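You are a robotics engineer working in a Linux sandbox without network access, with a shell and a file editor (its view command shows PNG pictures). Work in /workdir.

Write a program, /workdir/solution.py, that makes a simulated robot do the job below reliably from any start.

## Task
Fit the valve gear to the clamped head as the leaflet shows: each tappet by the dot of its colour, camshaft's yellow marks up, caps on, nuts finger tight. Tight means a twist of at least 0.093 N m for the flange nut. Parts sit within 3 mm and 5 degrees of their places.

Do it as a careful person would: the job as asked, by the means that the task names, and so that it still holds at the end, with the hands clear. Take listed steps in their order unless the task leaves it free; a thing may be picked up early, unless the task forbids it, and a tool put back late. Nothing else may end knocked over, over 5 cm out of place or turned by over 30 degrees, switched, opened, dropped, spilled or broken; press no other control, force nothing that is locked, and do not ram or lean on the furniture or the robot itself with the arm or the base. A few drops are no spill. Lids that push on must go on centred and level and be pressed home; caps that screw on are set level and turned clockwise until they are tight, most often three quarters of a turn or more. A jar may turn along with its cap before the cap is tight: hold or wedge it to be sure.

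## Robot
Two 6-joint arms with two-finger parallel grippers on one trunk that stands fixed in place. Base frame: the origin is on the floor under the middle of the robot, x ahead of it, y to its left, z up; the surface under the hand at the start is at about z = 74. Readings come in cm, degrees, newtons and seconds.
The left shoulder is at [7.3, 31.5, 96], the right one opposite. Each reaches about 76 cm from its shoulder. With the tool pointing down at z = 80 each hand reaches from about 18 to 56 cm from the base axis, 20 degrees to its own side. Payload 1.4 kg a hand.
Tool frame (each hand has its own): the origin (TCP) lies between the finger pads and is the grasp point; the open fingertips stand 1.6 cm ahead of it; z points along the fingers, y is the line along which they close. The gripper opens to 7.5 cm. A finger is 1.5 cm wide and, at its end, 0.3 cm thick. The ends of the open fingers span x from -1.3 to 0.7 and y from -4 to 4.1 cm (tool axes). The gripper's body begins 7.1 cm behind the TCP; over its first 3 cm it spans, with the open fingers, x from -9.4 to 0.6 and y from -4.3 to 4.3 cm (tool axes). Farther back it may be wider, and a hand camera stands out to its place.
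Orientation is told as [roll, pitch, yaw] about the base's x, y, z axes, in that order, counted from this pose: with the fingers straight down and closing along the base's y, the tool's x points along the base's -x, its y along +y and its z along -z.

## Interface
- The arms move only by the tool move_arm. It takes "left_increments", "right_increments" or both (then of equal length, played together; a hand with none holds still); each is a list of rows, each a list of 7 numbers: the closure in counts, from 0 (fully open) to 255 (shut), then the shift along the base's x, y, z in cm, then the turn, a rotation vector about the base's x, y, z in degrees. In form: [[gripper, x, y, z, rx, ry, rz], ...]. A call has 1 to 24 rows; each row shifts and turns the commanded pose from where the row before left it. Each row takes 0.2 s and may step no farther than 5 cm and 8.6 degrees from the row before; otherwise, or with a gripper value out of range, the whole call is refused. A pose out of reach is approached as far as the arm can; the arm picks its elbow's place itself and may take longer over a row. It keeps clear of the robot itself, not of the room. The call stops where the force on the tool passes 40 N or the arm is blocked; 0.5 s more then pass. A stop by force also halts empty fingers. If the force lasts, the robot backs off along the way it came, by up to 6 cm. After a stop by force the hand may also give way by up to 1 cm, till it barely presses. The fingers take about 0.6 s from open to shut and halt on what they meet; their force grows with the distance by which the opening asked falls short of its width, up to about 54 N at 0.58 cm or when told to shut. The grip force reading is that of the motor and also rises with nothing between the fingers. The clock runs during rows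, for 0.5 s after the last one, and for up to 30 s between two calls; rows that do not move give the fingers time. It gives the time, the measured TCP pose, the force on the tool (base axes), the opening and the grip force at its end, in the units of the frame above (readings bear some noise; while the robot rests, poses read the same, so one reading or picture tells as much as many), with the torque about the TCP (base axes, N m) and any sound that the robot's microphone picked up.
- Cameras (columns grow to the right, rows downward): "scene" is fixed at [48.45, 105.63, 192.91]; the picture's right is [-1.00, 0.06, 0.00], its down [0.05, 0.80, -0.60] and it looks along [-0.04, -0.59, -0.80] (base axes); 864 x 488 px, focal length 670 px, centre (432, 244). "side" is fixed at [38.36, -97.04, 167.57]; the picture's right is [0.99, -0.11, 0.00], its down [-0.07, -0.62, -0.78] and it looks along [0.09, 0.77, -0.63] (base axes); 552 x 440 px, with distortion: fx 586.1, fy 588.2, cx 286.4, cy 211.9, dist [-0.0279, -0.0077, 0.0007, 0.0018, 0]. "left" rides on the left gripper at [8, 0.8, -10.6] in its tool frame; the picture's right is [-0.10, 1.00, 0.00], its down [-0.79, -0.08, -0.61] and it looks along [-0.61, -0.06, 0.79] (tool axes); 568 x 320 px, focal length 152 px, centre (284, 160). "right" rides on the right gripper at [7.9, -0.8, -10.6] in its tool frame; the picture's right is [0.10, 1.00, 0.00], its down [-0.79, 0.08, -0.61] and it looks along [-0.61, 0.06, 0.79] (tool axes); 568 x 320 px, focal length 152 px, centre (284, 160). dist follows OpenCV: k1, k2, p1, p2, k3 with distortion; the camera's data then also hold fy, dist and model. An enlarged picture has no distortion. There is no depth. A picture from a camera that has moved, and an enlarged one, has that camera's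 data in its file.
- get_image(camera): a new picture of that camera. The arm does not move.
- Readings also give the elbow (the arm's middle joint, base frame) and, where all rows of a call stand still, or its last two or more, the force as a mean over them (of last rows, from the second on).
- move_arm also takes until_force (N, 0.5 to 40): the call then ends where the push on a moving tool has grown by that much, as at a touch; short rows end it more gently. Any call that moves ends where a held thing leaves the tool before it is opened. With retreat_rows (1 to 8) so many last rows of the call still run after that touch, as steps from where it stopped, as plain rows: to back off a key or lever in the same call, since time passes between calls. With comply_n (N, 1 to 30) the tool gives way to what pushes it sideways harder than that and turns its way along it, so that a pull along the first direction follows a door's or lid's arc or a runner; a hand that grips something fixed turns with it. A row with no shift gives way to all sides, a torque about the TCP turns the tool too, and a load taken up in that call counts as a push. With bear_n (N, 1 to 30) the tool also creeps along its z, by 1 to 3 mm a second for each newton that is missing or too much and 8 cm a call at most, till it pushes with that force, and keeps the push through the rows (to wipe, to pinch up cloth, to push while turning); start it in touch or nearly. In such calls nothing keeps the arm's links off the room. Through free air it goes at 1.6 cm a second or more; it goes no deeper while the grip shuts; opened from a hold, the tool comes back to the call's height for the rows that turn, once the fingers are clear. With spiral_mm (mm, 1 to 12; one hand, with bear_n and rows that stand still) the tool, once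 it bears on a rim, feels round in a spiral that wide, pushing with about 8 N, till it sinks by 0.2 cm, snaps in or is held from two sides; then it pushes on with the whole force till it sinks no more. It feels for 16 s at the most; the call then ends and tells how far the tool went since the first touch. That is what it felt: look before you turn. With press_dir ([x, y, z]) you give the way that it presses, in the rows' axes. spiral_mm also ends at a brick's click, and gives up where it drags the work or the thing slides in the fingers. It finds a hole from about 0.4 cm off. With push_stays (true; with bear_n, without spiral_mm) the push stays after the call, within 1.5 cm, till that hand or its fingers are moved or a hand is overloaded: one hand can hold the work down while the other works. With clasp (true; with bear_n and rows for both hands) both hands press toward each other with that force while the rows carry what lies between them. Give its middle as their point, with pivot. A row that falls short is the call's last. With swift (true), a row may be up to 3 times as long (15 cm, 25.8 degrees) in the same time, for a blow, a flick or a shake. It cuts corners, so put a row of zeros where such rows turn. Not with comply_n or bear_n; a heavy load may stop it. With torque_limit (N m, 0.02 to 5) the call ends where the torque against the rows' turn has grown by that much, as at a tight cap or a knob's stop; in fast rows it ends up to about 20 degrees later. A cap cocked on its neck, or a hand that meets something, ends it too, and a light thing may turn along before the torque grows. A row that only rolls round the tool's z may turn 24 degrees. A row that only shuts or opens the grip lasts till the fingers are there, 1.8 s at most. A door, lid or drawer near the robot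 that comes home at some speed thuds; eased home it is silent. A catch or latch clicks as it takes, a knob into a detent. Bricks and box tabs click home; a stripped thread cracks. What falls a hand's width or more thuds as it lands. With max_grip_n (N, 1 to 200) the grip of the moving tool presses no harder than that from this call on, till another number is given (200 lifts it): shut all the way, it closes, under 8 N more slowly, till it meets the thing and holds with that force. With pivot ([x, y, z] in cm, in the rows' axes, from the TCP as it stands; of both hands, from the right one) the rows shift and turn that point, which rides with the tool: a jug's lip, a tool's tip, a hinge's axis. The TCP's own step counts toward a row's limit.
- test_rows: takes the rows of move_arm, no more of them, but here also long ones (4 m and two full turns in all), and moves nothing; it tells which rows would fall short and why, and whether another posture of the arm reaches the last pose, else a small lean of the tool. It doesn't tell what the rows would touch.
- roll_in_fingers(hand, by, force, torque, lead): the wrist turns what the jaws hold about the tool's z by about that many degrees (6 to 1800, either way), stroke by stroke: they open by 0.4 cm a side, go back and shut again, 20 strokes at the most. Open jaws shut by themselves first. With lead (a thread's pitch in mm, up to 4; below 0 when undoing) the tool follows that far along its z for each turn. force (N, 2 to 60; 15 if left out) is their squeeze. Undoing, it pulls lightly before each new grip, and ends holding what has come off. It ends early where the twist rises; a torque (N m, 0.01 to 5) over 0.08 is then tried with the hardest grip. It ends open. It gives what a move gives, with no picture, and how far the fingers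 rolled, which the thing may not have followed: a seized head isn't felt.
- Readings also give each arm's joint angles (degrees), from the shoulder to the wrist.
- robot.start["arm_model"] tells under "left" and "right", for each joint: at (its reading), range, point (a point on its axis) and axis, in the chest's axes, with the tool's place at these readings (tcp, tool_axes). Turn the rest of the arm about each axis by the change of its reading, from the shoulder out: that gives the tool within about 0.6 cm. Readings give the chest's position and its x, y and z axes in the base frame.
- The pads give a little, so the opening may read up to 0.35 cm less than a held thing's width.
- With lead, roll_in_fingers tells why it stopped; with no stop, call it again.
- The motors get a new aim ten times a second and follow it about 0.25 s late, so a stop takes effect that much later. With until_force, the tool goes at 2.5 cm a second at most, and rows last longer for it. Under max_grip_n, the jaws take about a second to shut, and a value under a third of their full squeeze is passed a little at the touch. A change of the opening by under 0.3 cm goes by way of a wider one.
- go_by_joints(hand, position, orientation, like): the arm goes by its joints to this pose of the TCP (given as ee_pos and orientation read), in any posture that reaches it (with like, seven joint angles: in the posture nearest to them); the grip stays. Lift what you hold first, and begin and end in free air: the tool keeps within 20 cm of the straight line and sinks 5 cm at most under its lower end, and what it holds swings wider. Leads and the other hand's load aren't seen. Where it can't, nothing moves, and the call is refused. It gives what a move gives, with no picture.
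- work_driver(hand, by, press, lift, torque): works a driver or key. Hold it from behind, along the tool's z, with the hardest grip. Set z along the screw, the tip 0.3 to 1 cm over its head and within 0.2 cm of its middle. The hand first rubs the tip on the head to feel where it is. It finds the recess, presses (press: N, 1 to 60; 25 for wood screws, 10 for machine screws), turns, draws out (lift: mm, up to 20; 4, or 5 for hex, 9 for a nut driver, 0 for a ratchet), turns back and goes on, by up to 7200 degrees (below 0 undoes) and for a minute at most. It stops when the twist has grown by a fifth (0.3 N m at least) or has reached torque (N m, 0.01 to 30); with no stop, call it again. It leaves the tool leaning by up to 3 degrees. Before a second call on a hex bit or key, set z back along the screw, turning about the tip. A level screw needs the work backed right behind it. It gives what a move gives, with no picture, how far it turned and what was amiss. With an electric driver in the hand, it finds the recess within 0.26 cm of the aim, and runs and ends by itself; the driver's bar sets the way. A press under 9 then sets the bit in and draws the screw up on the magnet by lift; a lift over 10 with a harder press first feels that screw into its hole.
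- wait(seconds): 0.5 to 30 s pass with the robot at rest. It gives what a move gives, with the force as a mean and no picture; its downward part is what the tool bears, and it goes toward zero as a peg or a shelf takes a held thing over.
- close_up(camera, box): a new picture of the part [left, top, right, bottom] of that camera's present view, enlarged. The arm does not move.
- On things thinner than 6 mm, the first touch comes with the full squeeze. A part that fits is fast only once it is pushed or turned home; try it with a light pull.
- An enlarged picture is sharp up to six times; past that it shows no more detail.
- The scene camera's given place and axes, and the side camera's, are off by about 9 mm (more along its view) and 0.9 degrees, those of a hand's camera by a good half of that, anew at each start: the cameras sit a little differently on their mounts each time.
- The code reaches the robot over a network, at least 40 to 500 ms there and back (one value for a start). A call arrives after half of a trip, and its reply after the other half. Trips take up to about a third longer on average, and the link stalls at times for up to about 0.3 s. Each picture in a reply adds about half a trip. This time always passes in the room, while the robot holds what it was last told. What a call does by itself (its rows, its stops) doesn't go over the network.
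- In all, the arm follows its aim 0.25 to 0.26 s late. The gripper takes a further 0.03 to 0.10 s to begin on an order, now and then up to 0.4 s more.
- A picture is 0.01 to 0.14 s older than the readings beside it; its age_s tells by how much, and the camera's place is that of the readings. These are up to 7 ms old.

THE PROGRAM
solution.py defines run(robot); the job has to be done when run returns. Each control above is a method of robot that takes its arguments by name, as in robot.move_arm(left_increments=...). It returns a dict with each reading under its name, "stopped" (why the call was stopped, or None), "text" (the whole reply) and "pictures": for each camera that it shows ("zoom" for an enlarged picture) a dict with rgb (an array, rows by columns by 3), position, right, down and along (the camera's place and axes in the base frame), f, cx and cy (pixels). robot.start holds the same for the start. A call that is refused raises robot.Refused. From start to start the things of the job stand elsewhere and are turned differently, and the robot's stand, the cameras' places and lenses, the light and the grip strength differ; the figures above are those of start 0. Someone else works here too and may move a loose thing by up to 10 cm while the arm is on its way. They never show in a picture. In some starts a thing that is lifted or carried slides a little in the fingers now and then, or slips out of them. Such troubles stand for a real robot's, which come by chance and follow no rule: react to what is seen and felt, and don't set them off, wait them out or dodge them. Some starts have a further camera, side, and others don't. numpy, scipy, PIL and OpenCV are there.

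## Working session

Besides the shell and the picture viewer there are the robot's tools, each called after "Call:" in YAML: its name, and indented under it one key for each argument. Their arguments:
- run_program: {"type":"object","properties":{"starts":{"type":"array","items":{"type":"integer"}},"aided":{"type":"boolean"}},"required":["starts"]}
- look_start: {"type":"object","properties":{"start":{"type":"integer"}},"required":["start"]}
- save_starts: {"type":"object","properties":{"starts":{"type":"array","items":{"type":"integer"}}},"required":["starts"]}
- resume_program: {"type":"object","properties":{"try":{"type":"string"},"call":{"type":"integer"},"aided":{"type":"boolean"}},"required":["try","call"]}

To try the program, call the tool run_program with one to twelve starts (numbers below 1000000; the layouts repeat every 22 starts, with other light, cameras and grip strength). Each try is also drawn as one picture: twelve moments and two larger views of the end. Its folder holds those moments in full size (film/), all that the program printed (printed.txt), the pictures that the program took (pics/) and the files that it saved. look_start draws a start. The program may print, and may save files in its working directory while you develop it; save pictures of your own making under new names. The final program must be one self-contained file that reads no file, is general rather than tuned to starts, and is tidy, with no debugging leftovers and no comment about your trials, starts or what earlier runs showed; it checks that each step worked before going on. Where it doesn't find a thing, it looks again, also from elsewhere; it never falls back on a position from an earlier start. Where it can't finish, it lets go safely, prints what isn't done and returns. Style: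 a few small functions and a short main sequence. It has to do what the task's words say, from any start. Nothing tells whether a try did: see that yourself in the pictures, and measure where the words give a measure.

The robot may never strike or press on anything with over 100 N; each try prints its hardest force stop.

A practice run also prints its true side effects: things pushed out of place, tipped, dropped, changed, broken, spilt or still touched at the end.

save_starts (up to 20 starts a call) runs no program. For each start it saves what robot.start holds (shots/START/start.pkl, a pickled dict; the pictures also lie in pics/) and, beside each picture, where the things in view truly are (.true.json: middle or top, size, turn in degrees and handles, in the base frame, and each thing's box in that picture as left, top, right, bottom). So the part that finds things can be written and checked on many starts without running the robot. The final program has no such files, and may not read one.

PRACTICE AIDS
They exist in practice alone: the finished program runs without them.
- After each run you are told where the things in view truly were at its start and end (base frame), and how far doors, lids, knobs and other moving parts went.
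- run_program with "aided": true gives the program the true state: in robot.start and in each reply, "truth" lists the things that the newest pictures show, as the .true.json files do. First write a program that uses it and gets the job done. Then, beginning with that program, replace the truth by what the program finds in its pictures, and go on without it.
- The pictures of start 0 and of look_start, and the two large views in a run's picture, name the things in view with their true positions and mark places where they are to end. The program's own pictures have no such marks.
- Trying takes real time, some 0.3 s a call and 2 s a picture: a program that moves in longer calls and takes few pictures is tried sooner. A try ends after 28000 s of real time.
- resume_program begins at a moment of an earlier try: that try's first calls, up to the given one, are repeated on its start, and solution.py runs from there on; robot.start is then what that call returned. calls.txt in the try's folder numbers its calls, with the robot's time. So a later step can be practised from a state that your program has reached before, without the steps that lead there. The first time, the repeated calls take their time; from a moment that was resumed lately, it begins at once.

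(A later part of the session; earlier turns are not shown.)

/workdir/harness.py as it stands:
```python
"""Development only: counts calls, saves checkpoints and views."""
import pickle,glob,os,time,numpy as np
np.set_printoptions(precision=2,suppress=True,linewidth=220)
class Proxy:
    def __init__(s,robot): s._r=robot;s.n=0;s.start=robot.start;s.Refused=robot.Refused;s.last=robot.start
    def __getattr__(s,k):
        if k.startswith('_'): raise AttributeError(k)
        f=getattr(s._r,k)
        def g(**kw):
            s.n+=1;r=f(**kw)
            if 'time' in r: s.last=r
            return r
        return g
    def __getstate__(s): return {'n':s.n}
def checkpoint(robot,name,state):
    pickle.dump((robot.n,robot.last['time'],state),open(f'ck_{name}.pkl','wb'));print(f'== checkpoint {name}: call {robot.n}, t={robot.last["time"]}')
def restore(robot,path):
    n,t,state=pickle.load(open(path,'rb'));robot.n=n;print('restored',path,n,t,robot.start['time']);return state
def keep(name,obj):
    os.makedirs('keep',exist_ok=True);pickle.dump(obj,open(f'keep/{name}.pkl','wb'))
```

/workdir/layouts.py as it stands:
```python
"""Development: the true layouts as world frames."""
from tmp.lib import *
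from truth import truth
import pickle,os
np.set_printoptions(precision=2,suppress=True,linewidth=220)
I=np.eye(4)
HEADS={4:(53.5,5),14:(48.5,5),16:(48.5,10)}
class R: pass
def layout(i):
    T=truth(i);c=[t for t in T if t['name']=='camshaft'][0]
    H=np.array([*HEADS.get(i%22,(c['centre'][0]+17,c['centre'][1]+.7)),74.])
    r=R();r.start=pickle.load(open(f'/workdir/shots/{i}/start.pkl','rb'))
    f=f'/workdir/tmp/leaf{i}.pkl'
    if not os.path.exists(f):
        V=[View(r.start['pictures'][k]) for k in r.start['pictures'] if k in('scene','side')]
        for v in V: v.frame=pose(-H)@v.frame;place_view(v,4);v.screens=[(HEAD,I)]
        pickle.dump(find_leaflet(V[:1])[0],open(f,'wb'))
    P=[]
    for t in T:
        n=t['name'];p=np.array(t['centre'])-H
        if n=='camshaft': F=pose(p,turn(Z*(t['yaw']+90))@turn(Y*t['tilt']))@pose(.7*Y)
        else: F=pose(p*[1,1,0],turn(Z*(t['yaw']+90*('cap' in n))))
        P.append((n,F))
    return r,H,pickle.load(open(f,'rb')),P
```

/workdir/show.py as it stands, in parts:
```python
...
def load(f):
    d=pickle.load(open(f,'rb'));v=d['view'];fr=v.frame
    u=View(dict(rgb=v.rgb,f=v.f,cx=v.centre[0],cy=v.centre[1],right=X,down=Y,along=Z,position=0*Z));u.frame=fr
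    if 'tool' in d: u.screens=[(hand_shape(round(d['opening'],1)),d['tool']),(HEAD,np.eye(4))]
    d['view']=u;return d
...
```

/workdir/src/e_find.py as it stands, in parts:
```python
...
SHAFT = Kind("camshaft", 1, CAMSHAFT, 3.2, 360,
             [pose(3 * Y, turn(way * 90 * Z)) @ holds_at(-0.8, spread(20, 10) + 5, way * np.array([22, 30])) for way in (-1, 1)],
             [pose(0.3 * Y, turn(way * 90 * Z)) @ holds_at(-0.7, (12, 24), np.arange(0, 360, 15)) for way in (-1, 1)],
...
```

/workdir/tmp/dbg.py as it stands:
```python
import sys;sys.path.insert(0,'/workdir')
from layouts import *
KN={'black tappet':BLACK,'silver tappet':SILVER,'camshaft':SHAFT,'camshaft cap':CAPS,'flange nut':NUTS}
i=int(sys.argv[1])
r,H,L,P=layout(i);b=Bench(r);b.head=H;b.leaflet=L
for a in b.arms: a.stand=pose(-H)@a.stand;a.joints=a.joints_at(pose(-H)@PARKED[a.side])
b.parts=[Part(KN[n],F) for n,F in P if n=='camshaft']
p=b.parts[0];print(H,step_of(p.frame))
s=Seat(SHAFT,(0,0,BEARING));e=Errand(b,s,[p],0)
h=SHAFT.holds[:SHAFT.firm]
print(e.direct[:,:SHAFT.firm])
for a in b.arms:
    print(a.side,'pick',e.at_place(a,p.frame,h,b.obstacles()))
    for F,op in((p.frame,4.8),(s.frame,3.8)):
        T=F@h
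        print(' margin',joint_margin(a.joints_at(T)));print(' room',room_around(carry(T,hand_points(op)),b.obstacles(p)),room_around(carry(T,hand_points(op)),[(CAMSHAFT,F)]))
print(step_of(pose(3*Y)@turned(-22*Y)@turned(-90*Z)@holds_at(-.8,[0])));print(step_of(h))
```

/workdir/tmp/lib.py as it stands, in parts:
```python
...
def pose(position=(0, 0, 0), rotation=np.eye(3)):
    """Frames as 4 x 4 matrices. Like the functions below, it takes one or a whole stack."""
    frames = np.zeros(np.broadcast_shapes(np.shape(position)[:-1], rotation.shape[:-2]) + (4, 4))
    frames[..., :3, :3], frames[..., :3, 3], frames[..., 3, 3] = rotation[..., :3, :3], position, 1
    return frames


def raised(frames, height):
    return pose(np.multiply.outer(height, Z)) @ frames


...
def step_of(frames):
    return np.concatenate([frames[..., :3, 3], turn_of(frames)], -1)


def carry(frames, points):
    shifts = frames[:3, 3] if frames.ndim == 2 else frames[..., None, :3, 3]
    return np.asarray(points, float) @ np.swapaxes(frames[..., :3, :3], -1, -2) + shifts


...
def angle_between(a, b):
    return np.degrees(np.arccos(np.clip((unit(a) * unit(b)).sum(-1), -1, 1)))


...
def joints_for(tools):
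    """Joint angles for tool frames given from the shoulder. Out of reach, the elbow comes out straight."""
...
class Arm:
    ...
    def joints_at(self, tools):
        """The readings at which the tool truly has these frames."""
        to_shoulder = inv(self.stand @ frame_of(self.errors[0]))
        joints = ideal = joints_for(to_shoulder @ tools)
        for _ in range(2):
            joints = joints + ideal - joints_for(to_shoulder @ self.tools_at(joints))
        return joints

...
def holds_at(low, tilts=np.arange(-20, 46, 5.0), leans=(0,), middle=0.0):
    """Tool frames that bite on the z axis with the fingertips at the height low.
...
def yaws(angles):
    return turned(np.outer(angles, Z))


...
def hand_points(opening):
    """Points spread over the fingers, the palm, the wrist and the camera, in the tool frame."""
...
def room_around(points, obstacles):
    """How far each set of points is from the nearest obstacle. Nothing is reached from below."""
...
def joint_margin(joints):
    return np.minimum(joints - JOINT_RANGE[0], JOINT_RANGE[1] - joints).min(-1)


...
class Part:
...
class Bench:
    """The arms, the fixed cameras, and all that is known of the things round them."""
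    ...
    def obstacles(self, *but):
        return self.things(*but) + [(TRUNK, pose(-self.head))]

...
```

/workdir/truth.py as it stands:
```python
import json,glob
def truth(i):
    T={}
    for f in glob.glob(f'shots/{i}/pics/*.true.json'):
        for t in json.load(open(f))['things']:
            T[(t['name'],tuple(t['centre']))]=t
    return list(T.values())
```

```bash
cd /workdir && cut -c1-200 runs/019_start1/printed.txt; cut -c1-200 runs/020_start1/printed.txt; cat runs/021_start1/solution.py; cut -c1-200 runs/021_start1/printed.txt | tail -50
```

```text
restored /workdir/runs/016_start1/ck_setup.pkl 42 59.5 59.5
  route 6 0.09
True
  route 15 0.08
True
[-16.99  -0.01   3.94  -0.06  -1.93  -0.09] 0.8303584912512793
closed 2.37 [ 0.3 -0.7  1.4] 50.7 [-0.01, -0.08, -0.02] [ 0.03 -0.    0.16  0.08  0.12  0.17]
lifted 2.37 [  0.5   0.2 -12.3] [0.12, -0.04, -0.01] [-0.4   0.37  1.45] [0.81 1.87 0.19] None
 own [-17.32   0.34   5.57   1.01   3.48   0.29] [0.08 0.   0.03 0.39 3.62 0.  ] 0.8375183763478867
  other [-17.44   0.42   5.34   0.84   1.87   0.22] 0.8835725248566457
down [ 0.2 -0.6 -9.8] [-0.25  0.2   0.27]
  route 1 0.06
True
[-16.97   0.06   3.94   0.18  10.63  -0.05] 0.8263897179377664
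closed 3.26 [-0.2  0.3  1.4] 50.8 [-0.17, -0.11, -0.1] [ 0.05 -0.13 -0.2   0.02 -0.02  0.03]
lifted 3.18 [  0.4  -0.3 -12.8] [0.22, 0.0, -0.04] [0.01 0.22 1.14] [ 0.88  0.3  -0.08] None
 own [-16.97   0.27   4.55   2.48  13.08  -0.16] [-0.04  0.02 -0.28  1.4   2.17 -0.03] 0.8308271037494971
  other [-16.93   0.29   4.36   2.62  23.96   0.13] 0.878327911834199
down [-0.8  0.4 -8.2] [0.01 0.   0.8 ]
  route 2 0.07
True
[-16.97   0.02   4.01   0.1   20.96  -0.05] 0.8367816661308198
closed 3.0 [-1.2  1.2  0.6] 51.3 [-0.02, -0.05, 0.05] [ 0.07 -0.17  0.14  0.71 -0.08 -0.84]
lifted 3.0 [ -0.5  -0.4 -11.8] [0.47, 0.02, 0.05] [0.73 0.08 1.32] [ 1.07 -1.6  -1.18] None
 own [-16.24   0.13   5.31   1.7   20.05  -1.59] [-0.06  0.07 -0.04  0.33  1.4   0.33] 0.8487464944060178
  other [-16.19   0.22   5.04   1.89  22.8   -1.78] 0.8597177309514313
down [ -0.9   1.  -10.8] [-0.1   0.17  0.24]
restored /workdir/runs/016_start1/ck_setup.pkl 42 59.5 59.5
  route 5 0.07
True
  route 16 0.06
True
[-16.99  -0.01   3.98   0.06  -0.57  -0.12] 0.8240830482429987
closed 3.15 [-0.4 -0.3 -0.2] [ 0.06 -0.03  0.05  0.14  0.14  0.27]
 own [-16.96  -0.     3.97  -0.38  -0.13  -0.18] [-0.03 -0.05  0.02 -0.54  0.41 -0.11] 0.8
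lifted 3.14 [  0.5  -0.1 -11.4] [0.26, -0.03, 0.12] [-1.16  0.96  1.65] [1.99 3.5  0.65] None
 own [-18.08   0.91   5.51   3.2    3.61   1.1 ] [ 0.02 -0.   -0.08  1.87  0.4   0.45] 0.83
 own [-18.09   0.87   5.54   3.47   4.25   1.23] [ 0.01  0.   -0.02  0.37  0.59  0.15] 0.82
down [-0.9  1.5 -1.1] [ 0.23 -0.17 -0.48] [-0.09 -0.3  -0.07]
  route 4 0.05
True
[-16.99  -0.23   3.95  -0.25   9.49  -0.02] 0.8247208711863394
closed 2.46 [-0.1  1.5  4.8] [-0.07 -0.09 -0.1   0.44 -0.16  0.01]
 own [-16.98  -0.25   3.95  -0.08  10.12   0.07] [-0.06 -0.07  0.03  0.    0.68  0.09] 0.83
lifted 2.34 [  1.   -0.8 -11.1] [0.28, -0.05, 0.01] [-0.2  -0.2   1.76] [-0.26  0.74  0.08] None
 own [-17.11  -0.37   5.06   5.5   11.04   0.63] [ 0.08  0.03 -0.58  5.67  0.63  1.08] 0.83
 own [-17.11  -0.37   5.08   6.02  12.14   0.73] [ 0.   -0.   -0.05  0.54  1.13  0.08] 0.85
  route 8 0.11
deck True [ 0.08 -0.13  0.13  0.33  0.21  0.02]
 own [-0.85  0.17 14.19  2.53  4.28  0.26] [ 0.02  0.02 -0.18  1.59  0.84  0.31] 0.82
  other [-0.74  0.3  14.06  2.83  3.33  0.22] 0.8677927620006046
at 3 7 [-0.09  0.08 13.94  0.28  0.17 -0.14] [  0.6   0.8 -10.7]
deck True [ 0.05 -0.02  0.03  0.17  0.29  0.31]
 own [-0.08  0.17 13.64  3.13  0.41  0.3 ] [ 0.06  0.02 -0.23  2.49  0.09  0.68] 0.79
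  other [-0.    0.26 13.58  3.21 -1.49  0.09] 0.8723235738086507
at 2.4 1 [ 0.08 -0.05 13.03  0.03 -0.45  0.38] [  2.7  -2.3 -11.6]
deck True [-0.04  0.03  0.04  0.07  0.18  0.06]
 own [ 0.12 -0.09 12.98  0.23 -0.32  0.37] [ 0.01 -0.01 -0.01  0.02  0.07 -0.  ] 0.81
  other [ 0.23  0.18 12.86  0.25 -2.4   0.32] 0.8590288153525039
at 1.8 1 [ 0.01  0.14 12.92 -0.26  0.02  0.39] [  2.4  -1.5 -11. ]
deck True [ 0.05  0.07  0.02  0.04  0.26 -0.08]
 own [ 0.1   0.2  12.9   0.09  0.05  0.59] [ 0.    0.01 -0.    0.11 -0.01  0.06] 0.8
  other [ 0.19  0.35 12.82 -0.18 -1.66  0.43] 0.8415134706981287
at 1.2 1 [-0.1  -0.11 12.45 -0.31 -0.13 -0.2 ] [  0.5  -0.1 -10.4]
deck True [ 0.17  0.13  0.03 -0.1  -0.07 -0.27]
 own [ 0.04  0.06 12.46 -0.48 -0.11 -0.06] [-0.02 -0.    0.   -0.04  0.1  -0.11] 0.82
  other [ 0.15  0.27 12.34 -0.54 -1.96 -0.11] 0.8391210595795422
at 0.6 1 [-0.1   0.1  11.88 -0.15 -0.25 -0.06] [ -1.9   0.9 -11.6]
deck True [ 0.07  0.08  0.05  0.03  0.04 -0.11]
 own [-0.    0.17 11.85 -0.16  0.53  0.03] [-0.    0.    0.   -0.03  0.75 -0.02] 0.81
  other [ 0.08  0.21 11.77 -0.28 -2.63 -0.15] 0.8683149605957019
at 0.2 1 [-0.15  0.04 11.25 -0.07  0.28 -0.03] [  0.1   0.4 -10.6]
down [ 5.1 -7.1 -4.4] [ 0.01  0.15 11.03 -0.18 -0.6   0.09]
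down [-3.9  1.2 -1.5] [-0.07  0.08 10.95 -0.09 -1.    0.01]
  other [ 0.11  0.16 10.88  0.24  3.41 -0.01] 0.7562572873686133
  route 11 0.06
  route 5 0.07
== checkpoint cam: call 123, t=204.4
import sys; sys.path.insert(0,'/workdir')
from exp import *
def run(robot):
    robot=Proxy(robot);w=restore(robot,'/workdir/runs/020_start1/ck_cam.pkl');w.attach(robot)
    a=w.arms['right']
    caps=[p for p in w.parts if 'cap' in p[0]];caps.sort(key=lambda p:p[1][0,3])
    for part,y in zip(caps,(0,-19.5)):
        goal=pose([0,y,BEARING+1.0])
        c,a,A,B,*_=w.plan(part,goal,.8,1.8,np.array([0,180.]),np.array([0,180.]),4,('right',))
        held=w.pick(a,part,A,1.8)
        flip=turned(180*Z*((B@held)[0,0]<0))
        at=lambda z:pose([0,y,z])@flip@inv(held)
        w.travel(a,at(STUD_TOP+1.6),part,held)
        for i,z in enumerate((.9,.2)):
            b=a.tool;print('  deck',a.sight_deck(w.screens(part)+[(CAP,a.tool@held)]) is not None,step_of(inv(b)@a.tool))
            held=w.in_hand(a,part,held,[.1,.03,.1,1,2,1],'over')
            n=robot.n;a.glide(at(STUD_TOP+z),(.3,.07)[i]);print('  settled',robot.n-n,step_of(a.tool@held@flip)-[0,y,0,0,0,0])
        w.bear(a,6,4,spiral_mm=3);print(step_of(a.tool@held@flip)-[0,y,0,0,0,0])
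        held=w.in_hand(a,part,held,[.1,.03,.1,1,2,1],'in')
        w.bear(a,8,6);print(step_of(a.tool@held@flip)-[0,y,0,0,0,0])
        a.set_opening(2.4);a.move(pose(4*Z)@a.tool,pace=2)
        part[1]=pose([0,y,BEARING]);w.measure(a,part,[.1,.1,.5,2,2,1],0,'seated')
    w.park(a);checkpoint(robot,'caps',w)
restored /workdir/runs/020_start1/ck_cam.pkl 123 204.4 204.4
 plan camshaft cap 1.202736664674216 right 0.0 0.0 7
  route 5 0.06
  deck False [ 0.  0.  0. -0.  0. -0.]
  measure camshaft cap [ 0.02  0.07  0.03 -0.   -0.   -0.07] 0.78
  measure camshaft cap [-0.17 -0.05 -0.02  0.   -0.   -0.29] 0.71
  at grasp 8 [ 0.05  0.07 -0.04 -0.2  -0.12  0.39]
  closed 1.74 [-1.6  1.   0.2] [ 0.03  0.03 -0.08 -0.27 -0.11  0.48]
  in hand [ 0.03  0.    0.02  0.27 -0.04  0.2 ] 0.69 open 1.74
  route 16 0.2
  deck True [-0.05 -0.06  0.03  0.13 -0.03  0.09]
  in hand [ 0.   -0.01 -0.01  0.15 -0.21  0.17] 0.64 open 1.74
  settled 2 [ 0.01 -0.01 14.9  -0.15  0.08  0.17]
  deck True [ 0.    0.02 -0.02  0.06 -0.15  0.06]
  in hand [ 0.    0.01  0.02 -0.14  0.37 -0.17] 0.62 open 1.74
  settled 11 [ 0.07 -0.01 14.83  0.03  0.3   0.29]
  bear 6 {'spiral_mm': 3} [ 0.11 -0.08 -3.69] [-3.4 -1.5  8.2] 19.7 None ["right joints allow a turn about the tool's z of: [80.0, -160.0]", 'the right tool went since the first touch: [0.0, 0.0, -0.0
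[ 0.15 -0.11 11.14 -0.53  1.01  0.61]
  in hand [ 0.08  0.    0.12 -0.17 -0.29  0.02] 0.76 open 1.72
  bear 8 {} [ 0.01  0.01 -0.01] [-1.3 -1.1 10.5] 2.4 None ["right joints allow a turn about the tool's z of: [80.0, -160.0]"]
[ 0.1  -0.1  10.99 -0.36  0.82  0.53]
  measure camshaft cap [ 0.04 -0.02  0.04  0.29  0.11 -0.18] 0.69
 plan camshaft cap 0.8483709179240649 right 180.0 0.0 5
  route 8 0.1
  deck False [ 0. -0.  0.  0.  0.  0.]
  measure camshaft cap [-0.25  0.17  0.01  0.    0.   -0.14] 0.76
  measure camshaft cap [ 0.02 -0.04 -0.01  0.    0.    0.09] 0.75
  at grasp 14 [ 0.05 -0.07 -0.01  0.22  0.26 -0.02]
  closed 1.74 [ 1.7 -0.6  1.3] [ 0.    0.1  -0.03 -0.18  0.06 -0.03]
  in hand [ 0.05 -0.    0.02  0.1   0.02 -0.09] 0.76 open 1.74
  route 8 0.08
  deck True [-0.05 -0.01 -0.02  0.16 -0.12  0.18]
  in hand [ 0.   -0.   -0.01 -0.03  0.11  0.08] 0.69 open 1.74
  settled 10 [-0.11 -0.06 14.89 -0.18  0.27  0.08]
  deck True [ 0.06  0.07  0.02  0.01 -0.06 -0.04]
  in hand [ 0.    0.   -0.    0.05 -0.   -0.05] 0.71 open 1.74
  settled 13 [-0.08 -0.13 14.66  0.08  0.45  0.12]
  bear 6 {'spiral_mm': 3} [ 0.17 -0.07 -3.37] [-3.7  0.2  8.2] 19.7 None ["right joints allow a turn about the tool's z of: [100.0, -130.0]", 'the right tool went since the first touch: [-0.01, 0.01, 
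[ 0.1  -0.17 11.29  0.8   0.06  0.19]
  in hand [ 0.01 -0.   -0.01 -0.    0.11 -0.02] 0.77 open 1.74
  bear 8 {} [-0.   -0.01 -0.01] [0.  0.6 9.6] 2.3 None ["right joints allow a turn about the tool's z of: [100.0, -130.0]"]
[ 0.09 -0.18 11.3   0.81  0.07  0.21]
  measure camshaft cap [ 0.02 -0.1   0.09  0.32  0.15  0.37] 0.63
  route 8 0.05
== checkpoint caps: call 220, t=371.0
```

```bash
cd /workdir && sed -i 's/way \* np.array(\[22, 30\])/-way * np.array([22, 30])/' src/e_find.py && python3 -c "import dev;dev.load()" && python3 tmp/dbg.py 1 | head -16;  python3 tmp/dbg.py 0 | head -16
```

```text
[43.5  0.  74. ] [-17.    0.    3.9   0.    0.    0. ]
[[ inf  inf  inf  inf 1.03  inf  inf  inf  inf 1.22  inf  inf  inf  inf  inf  inf  inf  inf  inf  inf]
 [ inf  inf  inf  inf  inf  inf  inf  inf  inf  inf  inf 0.57 0.47 0.64 1.36 1.38 0.71 0.68 0.9  1.22]]
left pick [[1.12 1.02 0.98 1.11 1.34  inf  inf  inf  inf  inf  inf  inf  inf  inf  inf  inf  inf  inf  inf  inf]]
 margin [ 32.17  33.27  34.94  33.43  23.99  29.39  30.05  31.31  29.43  19.82 -22.95 -29.08 -35.99 -43.37 -50.82 -23.51 -30.97 -39.44 -48.44 -57.32]
 room [ 1.17  1.25  0.97  0.78  0.74  0.    0.17 -0.21 -0.55 -0.52  0.58  1.03  0.97  0.78  0.74  0.    0.17 -0.21 -0.55 -0.52] [0.33 0.33 0.35 0.33 0.33 0.08 0.08 0.1  0.14 0.13 0.25 0.35 0.33 0.33 0.33 0.14 0.1  0.08 0.08 0.08]
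 margin [ 23.96  38.1   50.04  59.12  58.49  34.17  48.8   53.88  56.93  51.02  -3.73  -7.79 -12.92 -19.25 -26.81  -3.11  -7.62 -13.44 -20.77 -29.68]
 room [-0.3  -0.32 -0.2  -0.08  0.51 -0.62 -0.26 -0.17  0.1   0.51  1.27  1.34  1.21  0.85  0.3   1.11  1.11  1.11  0.7   0.5 ] [-0.13 -0.13 -0.1  -0.09 -0.06 -0.35 -0.35 -0.31 -0.23 -0.25 -0.09 -0.1  -0.13 -0.13 -0.13 -0.23 -0.31 -0.35 -0.35 -0.35]
right pick [[ inf  inf  inf  inf  inf  inf  inf  inf  inf  inf 1.39 1.   1.02 1.11 1.3   inf 2.88  inf  inf  inf]]
 margin [-29.9  -35.32 -41.48 -48.09 -54.76 -29.99 -36.87 -44.65 -52.9  -60.99  29.24  29.98  31.16  32.83  35.14  26.77  27.15  27.98  29.36  31.47]
 room [ 1.17  1.25  0.97  0.78  0.74  0.    0.17 -0.21 -0.55 -0.52  0.58  1.03  0.97  0.78  0.74  0.    0.17 -0.21 -0.55 -0.52] [0.33 0.33 0.35 0.33 0.33 0.08 0.08 0.1  0.14 0.13 0.25 0.35 0.33 0.33 0.33 0.14 0.1  0.08 0.08 0.08]
 margin [-10.44 -14.32 -19.34 -25.53 -32.84  -9.56 -14.07 -19.95 -27.33 -36.13  -8.23  24.99  41.93  53.31  56.3   14.15  36.39  48.66  51.12  54.15]
 room [-0.3  -0.32 -0.2  -0.08  0.51 -0.62 -0.26 -0.17  0.1   0.51  1.27  1.34  1.21  0.85  0.3   1.11  1.11  1.11  0.7   0.5 ] [-0.13 -0.13 -0.1  -0.09 -0.06 -0.35 -0.35 -0.31 -0.23 -0.25 -0.09 -0.1  -0.13 -0.13 -0.13 -0.23 -0.31 -0.35 -0.35 -0.35]
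[[ -0.3    3.1    0.74 115.23 115.23  22.4 ]]
[[  -0.35    2.84    0.87  117.49  123.66   39.31]
 [  -0.32    3.01    0.8   116.15  118.14   27.88]
[53.5 15.  74. ] [-17.    0.    3.9   0.    0.    0. ]
[[ inf  inf  inf  inf 1.04  inf  inf  inf  inf 1.23 0.63 0.57 0.68 1.04 2.2  0.85 0.81 0.9  1.31 2.11]
 [ inf  inf  inf  inf  inf  inf  inf  inf  inf  inf  inf  inf  inf  inf  inf  inf  inf  inf  inf  inf]]
left pick [[1.1  1.02 1.   1.15 1.36  inf  inf 2.91 2.42 2.83 1.46 1.24 1.62  inf  inf 2.5  3.12  inf  inf  inf]]
 margin [ 43.88  35.99  29.36  24.14  20.52  37.84  29.35  22.23  16.65  12.89  16.78  10.69   3.9   -3.93 -13.02  12.68  10.43   3.22  -5.35 -15.61]
 room [1.17 1.65 1.65 1.65 1.65 1.17 1.36 1.36 1.36 1.36 0.58 1.03 1.65 1.65 1.65 0.69 1.09 1.36 1.36 1.36] [0.33 0.33 0.35 0.33 0.33 0.08 0.08 0.1  0.14 0.13 0.25 0.35 0.33 0.33 0.33 0.14 0.1  0.08 0.08 0.08]
 margin [39.6  46.25 42.38 38.88 35.55 48.04 46.08 42.09 38.56 35.26 19.7  16.08 12.    7.21  1.33 19.79 16.21 12.11  7.17  0.97]
 room [-0.3  -0.32 -0.2  -0.08  0.51 -0.62 -0.26 -0.17  0.1   0.51  1.27  1.34  1.21  0.85  0.3   1.11  1.11  1.11  0.7   0.5 ] [-0.13 -0.13 -0.1  -0.09 -0.06 -0.35 -0.35 -0.31 -0.23 -0.25 -0.09 -0.1  -0.13 -0.13 -0.13 -0.23 -0.31 -0.35 -0.35 -0.35]
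right pick [[ inf  inf  inf  inf  inf  inf  inf  inf  inf  inf  inf  inf  inf 1.2  1.29  inf  inf  inf  inf  inf]]
 margin [-28.92 -33.   -38.05 -43.91 -50.31 -27.68 -32.99 -39.49 -46.98 -55.01 -18.23 -18.23 -18.23  21.77  38.19 -18.23 -18.23  -1.8   30.78  35.9 ]
 room [1.17 1.65 1.65 1.65 1.65 1.17 1.36 1.36 1.36 1.36 0.58 1.03 1.65 1.65 1.65 0.69 1.09 1.36 1.36 1.36] [0.33 0.33 0.35 0.33 0.33 0.08 0.08 0.1  0.14 0.13 0.25 0.35 0.33 0.33 0.33 0.14 0.1  0.08 0.08 0.08]
 margin [-18.23 -18.73 -22.95 -28.34 -34.9  -14.15 -18.23 -23.05 -29.63 -37.67 -18.23 -18.23 -18.23 -18.23 -18.23 -18.23 -18.23 -18.23 -18.23 -18.23]
 room [-0.3  -0.32 -0.2  -0.08  0.51 -0.62 -0.26 -0.17  0.1   0.51  1.27  1.34  1.21  0.85  0.3   1.11  1.11  1.11  0.7   0.5 ] [-0.13 -0.13 -0.1  -0.09 -0.06 -0.35 -0.35 -0.31 -0.23 -0.25 -0.09 -0.1  -0.13 -0.13 -0.13 -0.23 -0.31 -0.35 -0.35 -0.35]
[[ -0.3    3.1    0.74 115.23 115.23  22.4 ]]
[[  -0.35    2.84    0.87  117.49  123.66   39.31]
 [  -0.32    3.01    0.8   116.15  118.14   27.88]
```

```bash
cd /workdir && (python3 plan_test.py 0 1 2 3 4 5 6 7 8 9 10 > tmp/p1.txt & python3 plan_test.py 11 12 13 14 15 16 17 18 19 20 21 > tmp/p2.txt; wait); cat tmp/p1.txt tmp/p2.txt | sed 's/|bla/|b/g;s/|sil/|s/g;s/|nut/|n/g;s/|cap/|c/g;s/array//g'
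```

```text
0 [53.5 15. ] |b L |b L |b L |b L |s L |s L |s L |s L~116 (-20,37,0) L |cam L |c R (-20,-29,0) L |c R (-12,-18,0) L |c R~78 (-2,-37,0) R |n L 120 |n L 120 |n L 120 |n L 120 |n R 60 |n R 120 21s
1 [43.5  0. ] |b L |b L |b L |b L |s L |s L |s L |s L |cam R |c R |c R (-17,-4,0) L |c R |n R 120 |n R 180 |n L 120 |n R (-17,-18,0) L 180 |n R 180 |n R 180 18s
2 [38.5  0. ] |b L |b L |b L |b L |s L |s L |s L |s L |cam L~105 (-11,32,2)[  0.   0. 180.] L~75 (-17,0,4)[ 0. 45.  0.] R |c R |c R (-17,4,0) L |c R |n R 180 |n R 180 |n R 60 |n R (-5,-6,8) L 180 |n R 180 |n R 180 28s
3 [ 43.5 -25. ] |b R |b R |b R |b R |s R |s R |s R |s R |cam R |c R |c R |c R~68 (-11,29,0) R |n R 180 |n R 180 |n R 180 |n R 180 |n R 180 |n R 180 21s
4 [53.5  5. ] |b L |b L |b L |b L |s L |s L (-17,18,0) R |s L |s L |cam L~60 (-17,0,4)[  0. -45.   0.] L~59 (-17,0,4)[0. 0. 0.] L |c R |c R (-23,-18,0) L |c R |n L 60 |n R 60 |n R (-23,-18,0) L 120 |n R (-23,-6,0) L 180 |n R 120 |n R 120 22s
5 [43.5  5. ] |b L |b L |b L |b L |s L |s L |s L |s L |cam R |c R |c R (-17,-18,0) L |c R |n R 120 |n R 120 |n R (-17,-18,0) L 180 |n R (-17,-18,0) L 180 |n R 180 |n R 180 19s
6 [53.5  0. ] |b L |b L |b L |b L |s R |s L (-23,-6,0) R |s L |s L |cam R |c R |c R (-17,18,0) L |c R |n R 60 |n L 120 |n R (-23,-18,0) L 120 |n R (-23,-6,0) L 180 |n R 120 |n R 180 20s
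7 [53.5  5. ] |b L |b L |b L |b FAIL[([12., 12.])] |s L |s L (-23,-18,0) R |s L |s L |cam L |c R |c R (-23,-18,0) L |c R~112 (-2,-37,0) R |n L 60 |n L 120 |n R (-23,-18,0) L 120 |n R (-23,-6,0) L 180 |n R 120 |n R 120 23s
8 [48.5  0. ] |b L |b L |b L |b L |s R |s L |s L |s L |cam R |c R |c R (-17,18,0) L |c R~68 (-11,-37,0) R |n L 120 |n R 120 |n L 120 |n R (-23,-6,0) L 180 |n R 180 |n R 180 23s
9 [43.5  0. ] |b L |b L |b L |b L |s L |s L |s L |s L |cam R |c R |c R (-17,18,0) L |c R |n R 120 |n R 180 |n L 120 |n R (-17,-18,0) L 180 |n R 180 |n R 180 18s
10 [58.5  0. ] |b R |b L |b L |b L |s R |s FAIL[([-8., 45.]), ([-15.,  31.]), ([ 8., 24.])] |s FAIL[([-15.,  31.]), ([ 8., 24.])] |s L~116 (-2,37,0) L |cam L |c R |c R~112 (-23,18,0) L |c R~68 (-2,-37,0) R |n FAIL[([-15., -29.]), ([-18., -30.]), ([ -3., -27.]), ([-13., -38.])] |n R 60 |n R (-23,-18,0) L 60 |n R (-23,-18,0) L 120 |n R 60 |n R 120 22s
11 [ 48.5 -20. ] |b R |b R |b R |b L |s R |s R |s L (-20,29,0) R |s L |cam R |c R |c R |c FAIL[([ 18., -32.])] |n R 180 |n R 180 |n R 120 |n R (-20,-37,0) R 120 |n R 180 |n R 180 19s
12 [48.5  0. ] |b L |b L |b L |b L |s L |s L |s L |s L |cam R |c R |c R (-23,-18,0) L |c R |n R 120 |n R 120 |n R (-23,-6,0) L 180 |n R (-23,-18,0) L 180 |n R 180 |n R 180 21s
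13 [48.5 10. ] |b L |b L |b L |b L |s L |s L |s L |s L |cam L |c R |c R (-17,-18,0) L |c R |n L 120 |n L 120 |n L 120 |n L 120 |n R 120 |n R 180 15s
14 [48.5  5. ] |b L |b L |b L |b L |s L |s L |s L |s L |cam R~91 (-17,0,4)[-23.   0. 178.] L |c R |c R (-17,-18,0) L |c R~102 (-11,-37,0) R |n L 120 |n L 120 |n R (-23,-18,0) L 180 |n FAIL[([ -3., -24.])] |n R 120 |n R 180 27s
15 [53.5  5. ] |b L |b L |b L |b FAIL[([10., 16.])] |s L |s L (-23,6,0) R |s L |s L |cam L |c R |c R (-17,-18,0) L |c R |n L 60 |n L 120 |n R (-17,-18,0) L 120 |n R (-23,18,0) L 180 |n R 120 |n R 120 20s
16 [48.5 10. ] |b L |b L |b L |b L |s L |s L |s L |s L |cam R |c R |c R (-17,-18,0) L |c R |n L 120 |n R 60 |n R (-23,-18,0) L 180 |n R (-23,-18,0) L 180 |n R 120 |n R 180 19s
17 [43.5 10. ] |b L |b L |b L |b L |s L |s L |s L |s L |cam R |c R |c R (-17,-18,0) L |c R |n L 180 |n L 180 |n R (-17,-18,0) L 180 |n R (-17,-18,0) L 180 |n R 180 |n R 180 21s
18 [ 48.5 -20. ] |b R |b R |b R |b FAIL[([26., 27.])] |s R |s R |s L (-20,29,0) R |s L |cam R |c R |c R |c R~112 (-20,-37,0) R |n R 180 |n R 180 |n R 120 |n R (-11,-29,0) R 120 |n R 180 |n R 180 22s
19 [48.5 20. ] |b L |b L |b L |b L |s L |s L |s L |s L |cam L |c L |c R (-23,-18,0) L |c R |n L 180 |n L 180 |n L 180 |n L 120 |n L 120 |n L 120 16s
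20 [43.5  5. ] |b L |b L |b L |b L |s L |s L |s L |s L |cam R |c R |c R (-17,-18,0) L |c R |n R 120 |n R (-17,-18,0) L 180 |n L (-11,37,0) L 180 |n FAIL[([-13.,  -9.])] |n R 180 |n R 180 21s
21 [53.5 15. ] |b L |b L |b L |b L |s L |s L |s L |s L |cam L |c R (-17,-18,0) L |c R~68 (-17,-18,0) L |c R~112 (-2,-37,0) R |n L 120 |n L 120 |n R (-23,-18,0) L 120 |n R (-23,-18,0) L 180 |n R 60 |n R 120 24s
```

```bash
cd /workdir && cat > tmp/dbg2.py <<'E'
import sys;sys.path.insert(0,'/workdir')
from layouts import *
KN={'black tappet':BLACK,'silver tappet':SILVER,'camshaft':SHAFT,'camshaft cap':CAPS,'flange nut':NUTS}
for i,xy in ((7,(12,12)),(15,(10,16)),(18,(26,27)),(11,(18,-32)),(14,(-3,-24)),(20,(-13,-9))):
    r,H,L,P=layout(i);b=Bench(r);b.head=H;b.leaflet=L
    for a in b.arms: a.stand=pose(-H)@a.stand;a.joints=a.joints_at(pose(-H)@PARKED[a.side])
    b.parts=[Part(KN[n],F) for n,F in P]
    p=min(b.parts,key=lambda p:norm(p.frame[:2,3]-xy));k=p.kind
    b.parts=[q for q in b.parts if KINDS.index(q.kind)>KINDS.index(k) or q is p]
    print(i,H,k.name,step_of(p.frame),'leaflet',step_of(L))
    tilts=np.arange(-20,76,5.);leans=np.arange(-40,41,10.);ys=np.arange(0,360,5.)
    for low,extra in ((k.height*.54,1.6),(k.height*.54,1.0),(k.height*.7,1.)):
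      for a in b.arms:
        T=(p.frame@yaws(ys))[:,None]@holds_at(low,tilts,leans,low+.5);f=T.reshape(-1,4,4)
        m=joint_margin(joints_for(inv(a.stand)@f));idx=np.flatnonzero(m>0)
        if not len(idx): continue
        room=np.concatenate([room_around(carry(f[s],hand_points(k.width+extra)),b.obstacles(p)) for s in np.array_split(idx,len(idx)//200+1)])
        m2=np.minimum(m[idx],joint_margin(joints_for(inv(a.stand)@raised(f[idx],3.5))))
        sc=np.minimum(room,m2/5)
        for j in np.argsort(-sc)[:2]:
            y,l,t=np.unravel_index(idx[j],(len(ys),len(leans),len(tilts)))
            print('  ',round(low,2),extra,a.side,'yaw',ys[y],'lean',leans[l],'tilt',tilts[t],'room %.2f margin %.1f total lean %.0f'%(room[j],m2[j],angle_between(f[idx[j],:3,2],-Z)),a.joints_at(f[idx[j]]).round())
E
python3 tmp/dbg2.py
```

```text
7 [53.5  5.  74. ] black tappet [11.9 11.8  0.   0.   0.  53. ] leaflet [17.59 -8.47  0.    0.    0.   -1.48]
   1.4 1.6 left yaw 265.0 lean -30.0 tilt 50.0 room -0.66 margin 5.6 total lean 56 [ -0.  79.  38.  30. -48.  12.]
   1.4 1.6 left yaw 315.0 lean -30.0 tilt 20.0 room -0.70 margin -3.0 total lean 36 [ -4.  78.  33.  41. -23. -24.]
   1.4 1.6 right yaw 320.0 lean 40.0 tilt 75.0 room -19.38 margin 1.3 total lean 79 [ 40.  94.  33. -25. -17.  44.]
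   1.4 1.6 right yaw 0.0 lean -40.0 tilt 75.0 room -19.38 margin 1.2 total lean 79 [ 40.  94.  33. -26.   3. -42.]
   1.4 1.0 left yaw 330.0 lean -40.0 tilt 10.0 room -0.64 margin 6.4 total lean 41 [ -2.  77.  40.  34. -30. -37.]
   1.4 1.0 left yaw 265.0 lean -30.0 tilt 50.0 room -0.66 margin 5.6 total lean 56 [ -0.  79.  38.  30. -48.  12.]
   1.4 1.0 right yaw 320.0 lean 40.0 tilt 75.0 room -19.38 margin 1.3 total lean 79 [ 40.  94.  33. -25. -17.  44.]
   1.4 1.0 right yaw 0.0 lean -40.0 tilt 75.0 room -19.38 margin 1.2 total lean 79 [ 40.  94.  33. -26.   3. -42.]
   1.82 1.0 left yaw 315.0 lean -20.0 tilt 25.0 room -0.49 margin 7.1 total lean 32 [ -8.  72.  43.  36. -11. -23.]
   1.82 1.0 left yaw 320.0 lean -20.0 tilt 25.0 room -0.49 margin 11.8 total lean 32 [ -8.  70.  47.  33.  -8. -28.]
   1.82 1.0 right yaw 320.0 lean 40.0 tilt 70.0 room -13.78 margin 0.8 total lean 75 [ 39.  92.  33. -19. -12.  45.]
   1.82 1.0 right yaw 10.0 lean -40.0 tilt 70.0 room -13.78 margin 0.8 total lean 75 [ 38.  92.  33. -19.  11. -45.]
15 [53.5  5.  74. ] black tappet [ 10.1  16.1   0.    0.    0.  -73. ] leaflet [20.52  2.94  0.    0.    0.   18.54]
   1.4 1.6 left yaw 85.0 lean -30.0 tilt 15.0 room -0.27 margin 2.5 total lean 33 [  0.  75.  38.  44. -25. -21.]
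   1.4 1.6 left yaw 65.0 lean -20.0 tilt 25.0 room -0.31 margin 6.5 total lean 32 [ -2.  72.  42.  41. -20.  -3.]
   1.4 1.0 left yaw 65.0 lean -40.0 tilt 25.0 room -0.26 margin -0.6 total lean 46 [  3.  80.  34.  43. -41.  -7.]
   1.4 1.0 left yaw 85.0 lean -30.0 tilt 15.0 room -0.27 margin 2.5 total lean 33 [  0.  75.  38.  44. -25. -21.]
   1.82 1.0 left yaw 65.0 lean -40.0 tilt 25.0 room -0.19 margin -1.1 total lean 46 [  3.  79.  34.  44. -41.  -7.]
   1.82 1.0 left yaw 65.0 lean -20.0 tilt 25.0 room -0.23 margin 5.9 total lean 32 [ -2.  72.  42.  42. -20.  -3.]
18 [ 48.5 -20.   74. ] black tappet [ 25.9  26.7   0.    0.    0.  109. ] leaflet [ 22.49   0.66   0.     0.    -0.   -17.06]
   1.4 1.6 left yaw 175.0 lean 40.0 tilt 45.0 room -0.70 margin 3.2 total lean 57 [-16.  84.  35.   7. -22.  65.]
   1.4 1.6 left yaw 180.0 lean 40.0 tilt 45.0 room -0.70 margin 6.3 total lean 57 [-18.  82.  38.   4. -17.  61.]
   1.4 1.0 left yaw 175.0 lean 40.0 tilt 45.0 room 0.07 margin 3.2 total lean 57 [-16.  84.  35.   7. -22.  65.]
   1.4 1.0 left yaw 175.0 lean 40.0 tilt 50.0 room 0.07 margin 5.9 total lean 61 [-15.  83.  38.   3. -28.  65.]
   1.82 1.0 left yaw 205.0 lean 40.0 tilt 50.0 room 1.73 margin 9.0 total lean 61 [-22.  82.  41.  -3.   4.  45.]
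   1.82 1.0 left yaw 200.0 lean 40.0 tilt 50.0 room 1.73 margin 12.0 total lean 61 [-21.  80.  44.  -5.  -1.  48.]
11 [ 48.5 -20.   74. ] cap [  18.3  -31.5    0.    -0.    -0.  -102. ] leaflet [ 12.34   0.86   0.     0.     0.   -11.14]
   1.08 1.6 right yaw 130.0 lean -10.0 tilt 50.0 room 2.50 margin 18.8 total lean 51 [-26.  71.  52.  16.  34. -46.]
   1.08 1.6 right yaw 125.0 lean -10.0 tilt 45.0 room 2.50 margin 16.0 total lean 46 [-24.  71.  49.  20.  26. -42.]
   1.08 1.0 right yaw 110.0 lean 0.0 tilt 45.0 room 2.50 margin 12.9 total lean 45 [-24.  73.  47.  20.  22. -24.]
   1.08 1.0 right yaw 110.0 lean -10.0 tilt 40.0 room 2.50 margin 14.2 total lean 41 [-21.  71.  48.  21.  11. -28.]
   1.4 1.0 right yaw 120.0 lean -10.0 tilt 45.0 room 2.50 margin 20.0 total lean 46 [-23.  69.  53.  16.  22. -37.]
   1.4 1.0 right yaw 120.0 lean -10.0 tilt 50.0 room 2.50 margin 28.4 total lean 51 [-24.  67.  61.   6.  26. -36.]
14 [48.5  5.  74. ] nut [ -2.7 -23.9   0.    0.    0.   32. ] leaflet [12.23  9.01  0.    0.    0.   -8.25]
   0.72 1.6 left yaw 250.0 lean 30.0 tilt 25.0 room -0.40 margin 10.1 total lean 38 [-57.  74.  44.  27.  16.  32.]
   0.72 1.6 left yaw 255.0 lean 30.0 tilt 25.0 room -0.48 margin 1.3 total lean 38 [-58.  78.  36.  32.  19.  28.]
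   0.72 1.6 right yaw 350.0 lean 20.0 tilt 50.0 room -0.02 margin 30.7 total lean 53 [  4.  35. 137. -39.  26.   3.]
   0.72 1.6 right yaw 50.0 lean 20.0 tilt 50.0 room -0.03 margin 23.0 total lean 53 [ -0.  56.  82.  53.  52. -78.]
   0.72 1.0 left yaw 255.0 lean 30.0 tilt 25.0 room -0.26 margin 1.3 total lean 38 [-58.  78.  36.  32.  19.  28.]
   0.72 1.0 left yaw 260.0 lean 40.0 tilt 30.0 room -0.34 margin 19.5 total lean 48 [-61.  73.  52.  15.  29.  30.]
   0.72 1.0 right yaw 0.0 lean 30.0 tilt 45.0 room 0.04 margin 32.0 total lean 52 [ -1.  39. 123. -15.  43.  -7.]
   0.72 1.0 right yaw 230.0 lean -30.0 tilt -20.0 room 0.03 margin 2.2 total lean 36 [ 0. 68. 60. 78. 24. 98.]
   0.94 1.0 left yaw 265.0 lean 40.0 tilt 30.0 room -0.15 margin 9.8 total lean 48 [-61.  77.  42.  22.  33.  25.]
   0.94 1.0 left yaw 255.0 lean 40.0 tilt 25.0 room -0.19 margin 13.1 total lean 46 [-61.  75.  46.  21.  29.  32.]
   0.94 1.0 right yaw 210.0 lean -40.0 tilt -20.0 room 0.19 margin 1.1 total lean 44 [ -3.  66.  70.  74.  34. 113.]
   0.94 1.0 right yaw 210.0 lean -40.0 tilt -15.0 room 0.19 margin 1.0 total lean 42 [ -2.  68.  64.  79.  30. 113.]
20 [43.5  5.  74. ] nut [-12.6  -9.1   0.    0.    0.   83. ] leaflet [ 12.3  -11.4    0.     0.     0.    -3.09]
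   0.72 1.6 left yaw 110.0 lean 10.0 tilt 5.0 room 0.45 margin 2.9 total lean 11 [-56.  38. 107.  28.  -8. 111.]
   0.72 1.6 left yaw 110.0 lean 10.0 tilt 0.0 room 0.41 margin 5.3 total lean 10 [-58.  37. 109.  24.  -3. 109.]
   0.72 1.6 right yaw 325.0 lean -20.0 tilt 10.0 room 0.02 margin 44.2 total lean 22 [ 56.  37. 110.  25. -21.   5.]
   0.72 1.6 right yaw 75.0 lean -20.0 tilt 5.0 room -0.03 margin 3.5 total lean 21 [  47.   24.  135.    4.   12. -111.]
   0.72 1.0 left yaw 115.0 lean 10.0 tilt 15.0 room 0.28 margin 3.2 total lean 18 [-52.  40. 102.  34. -18. 111.]
   0.72 1.0 left yaw 100.0 lean 0.0 tilt -15.0 room 0.29 margin 1.2 total lean 15 [-65.  40. 107.  27.  14. 113.]
   0.72 1.0 right yaw 25.0 lean 10.0 tilt -15.0 room 0.20 margin 17.7 total lean 18 [ 55.  55.  80.  62.  -6. -54.]
   0.72 1.0 right yaw 355.0 lean 10.0 tilt 50.0 room 0.16 margin 27.3 total lean 51 [ 30.  29. 141. -24.  40. -30.]
   0.94 1.0 left yaw 115.0 lean 10.0 tilt 15.0 room 0.28 margin 3.2 total lean 18 [-52.  40. 102.  35. -18. 111.]
   0.94 1.0 left yaw 100.0 lean 0.0 tilt -15.0 room 0.29 margin 1.2 total lean 15 [-65.  40. 107.  27.  14. 113.]
   0.94 1.0 right yaw 25.0 lean 10.0 tilt -15.0 room 0.20 margin 17.4 total lean 18 [ 55.  54.  80.  62.  -6. -54.]
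   0.94 1.0 right yaw 355.0 lean 10.0 tilt 50.0 room 0.18 margin 27.3 total lean 51 [ 30.  28. 141. -23.  40. -30.]
```

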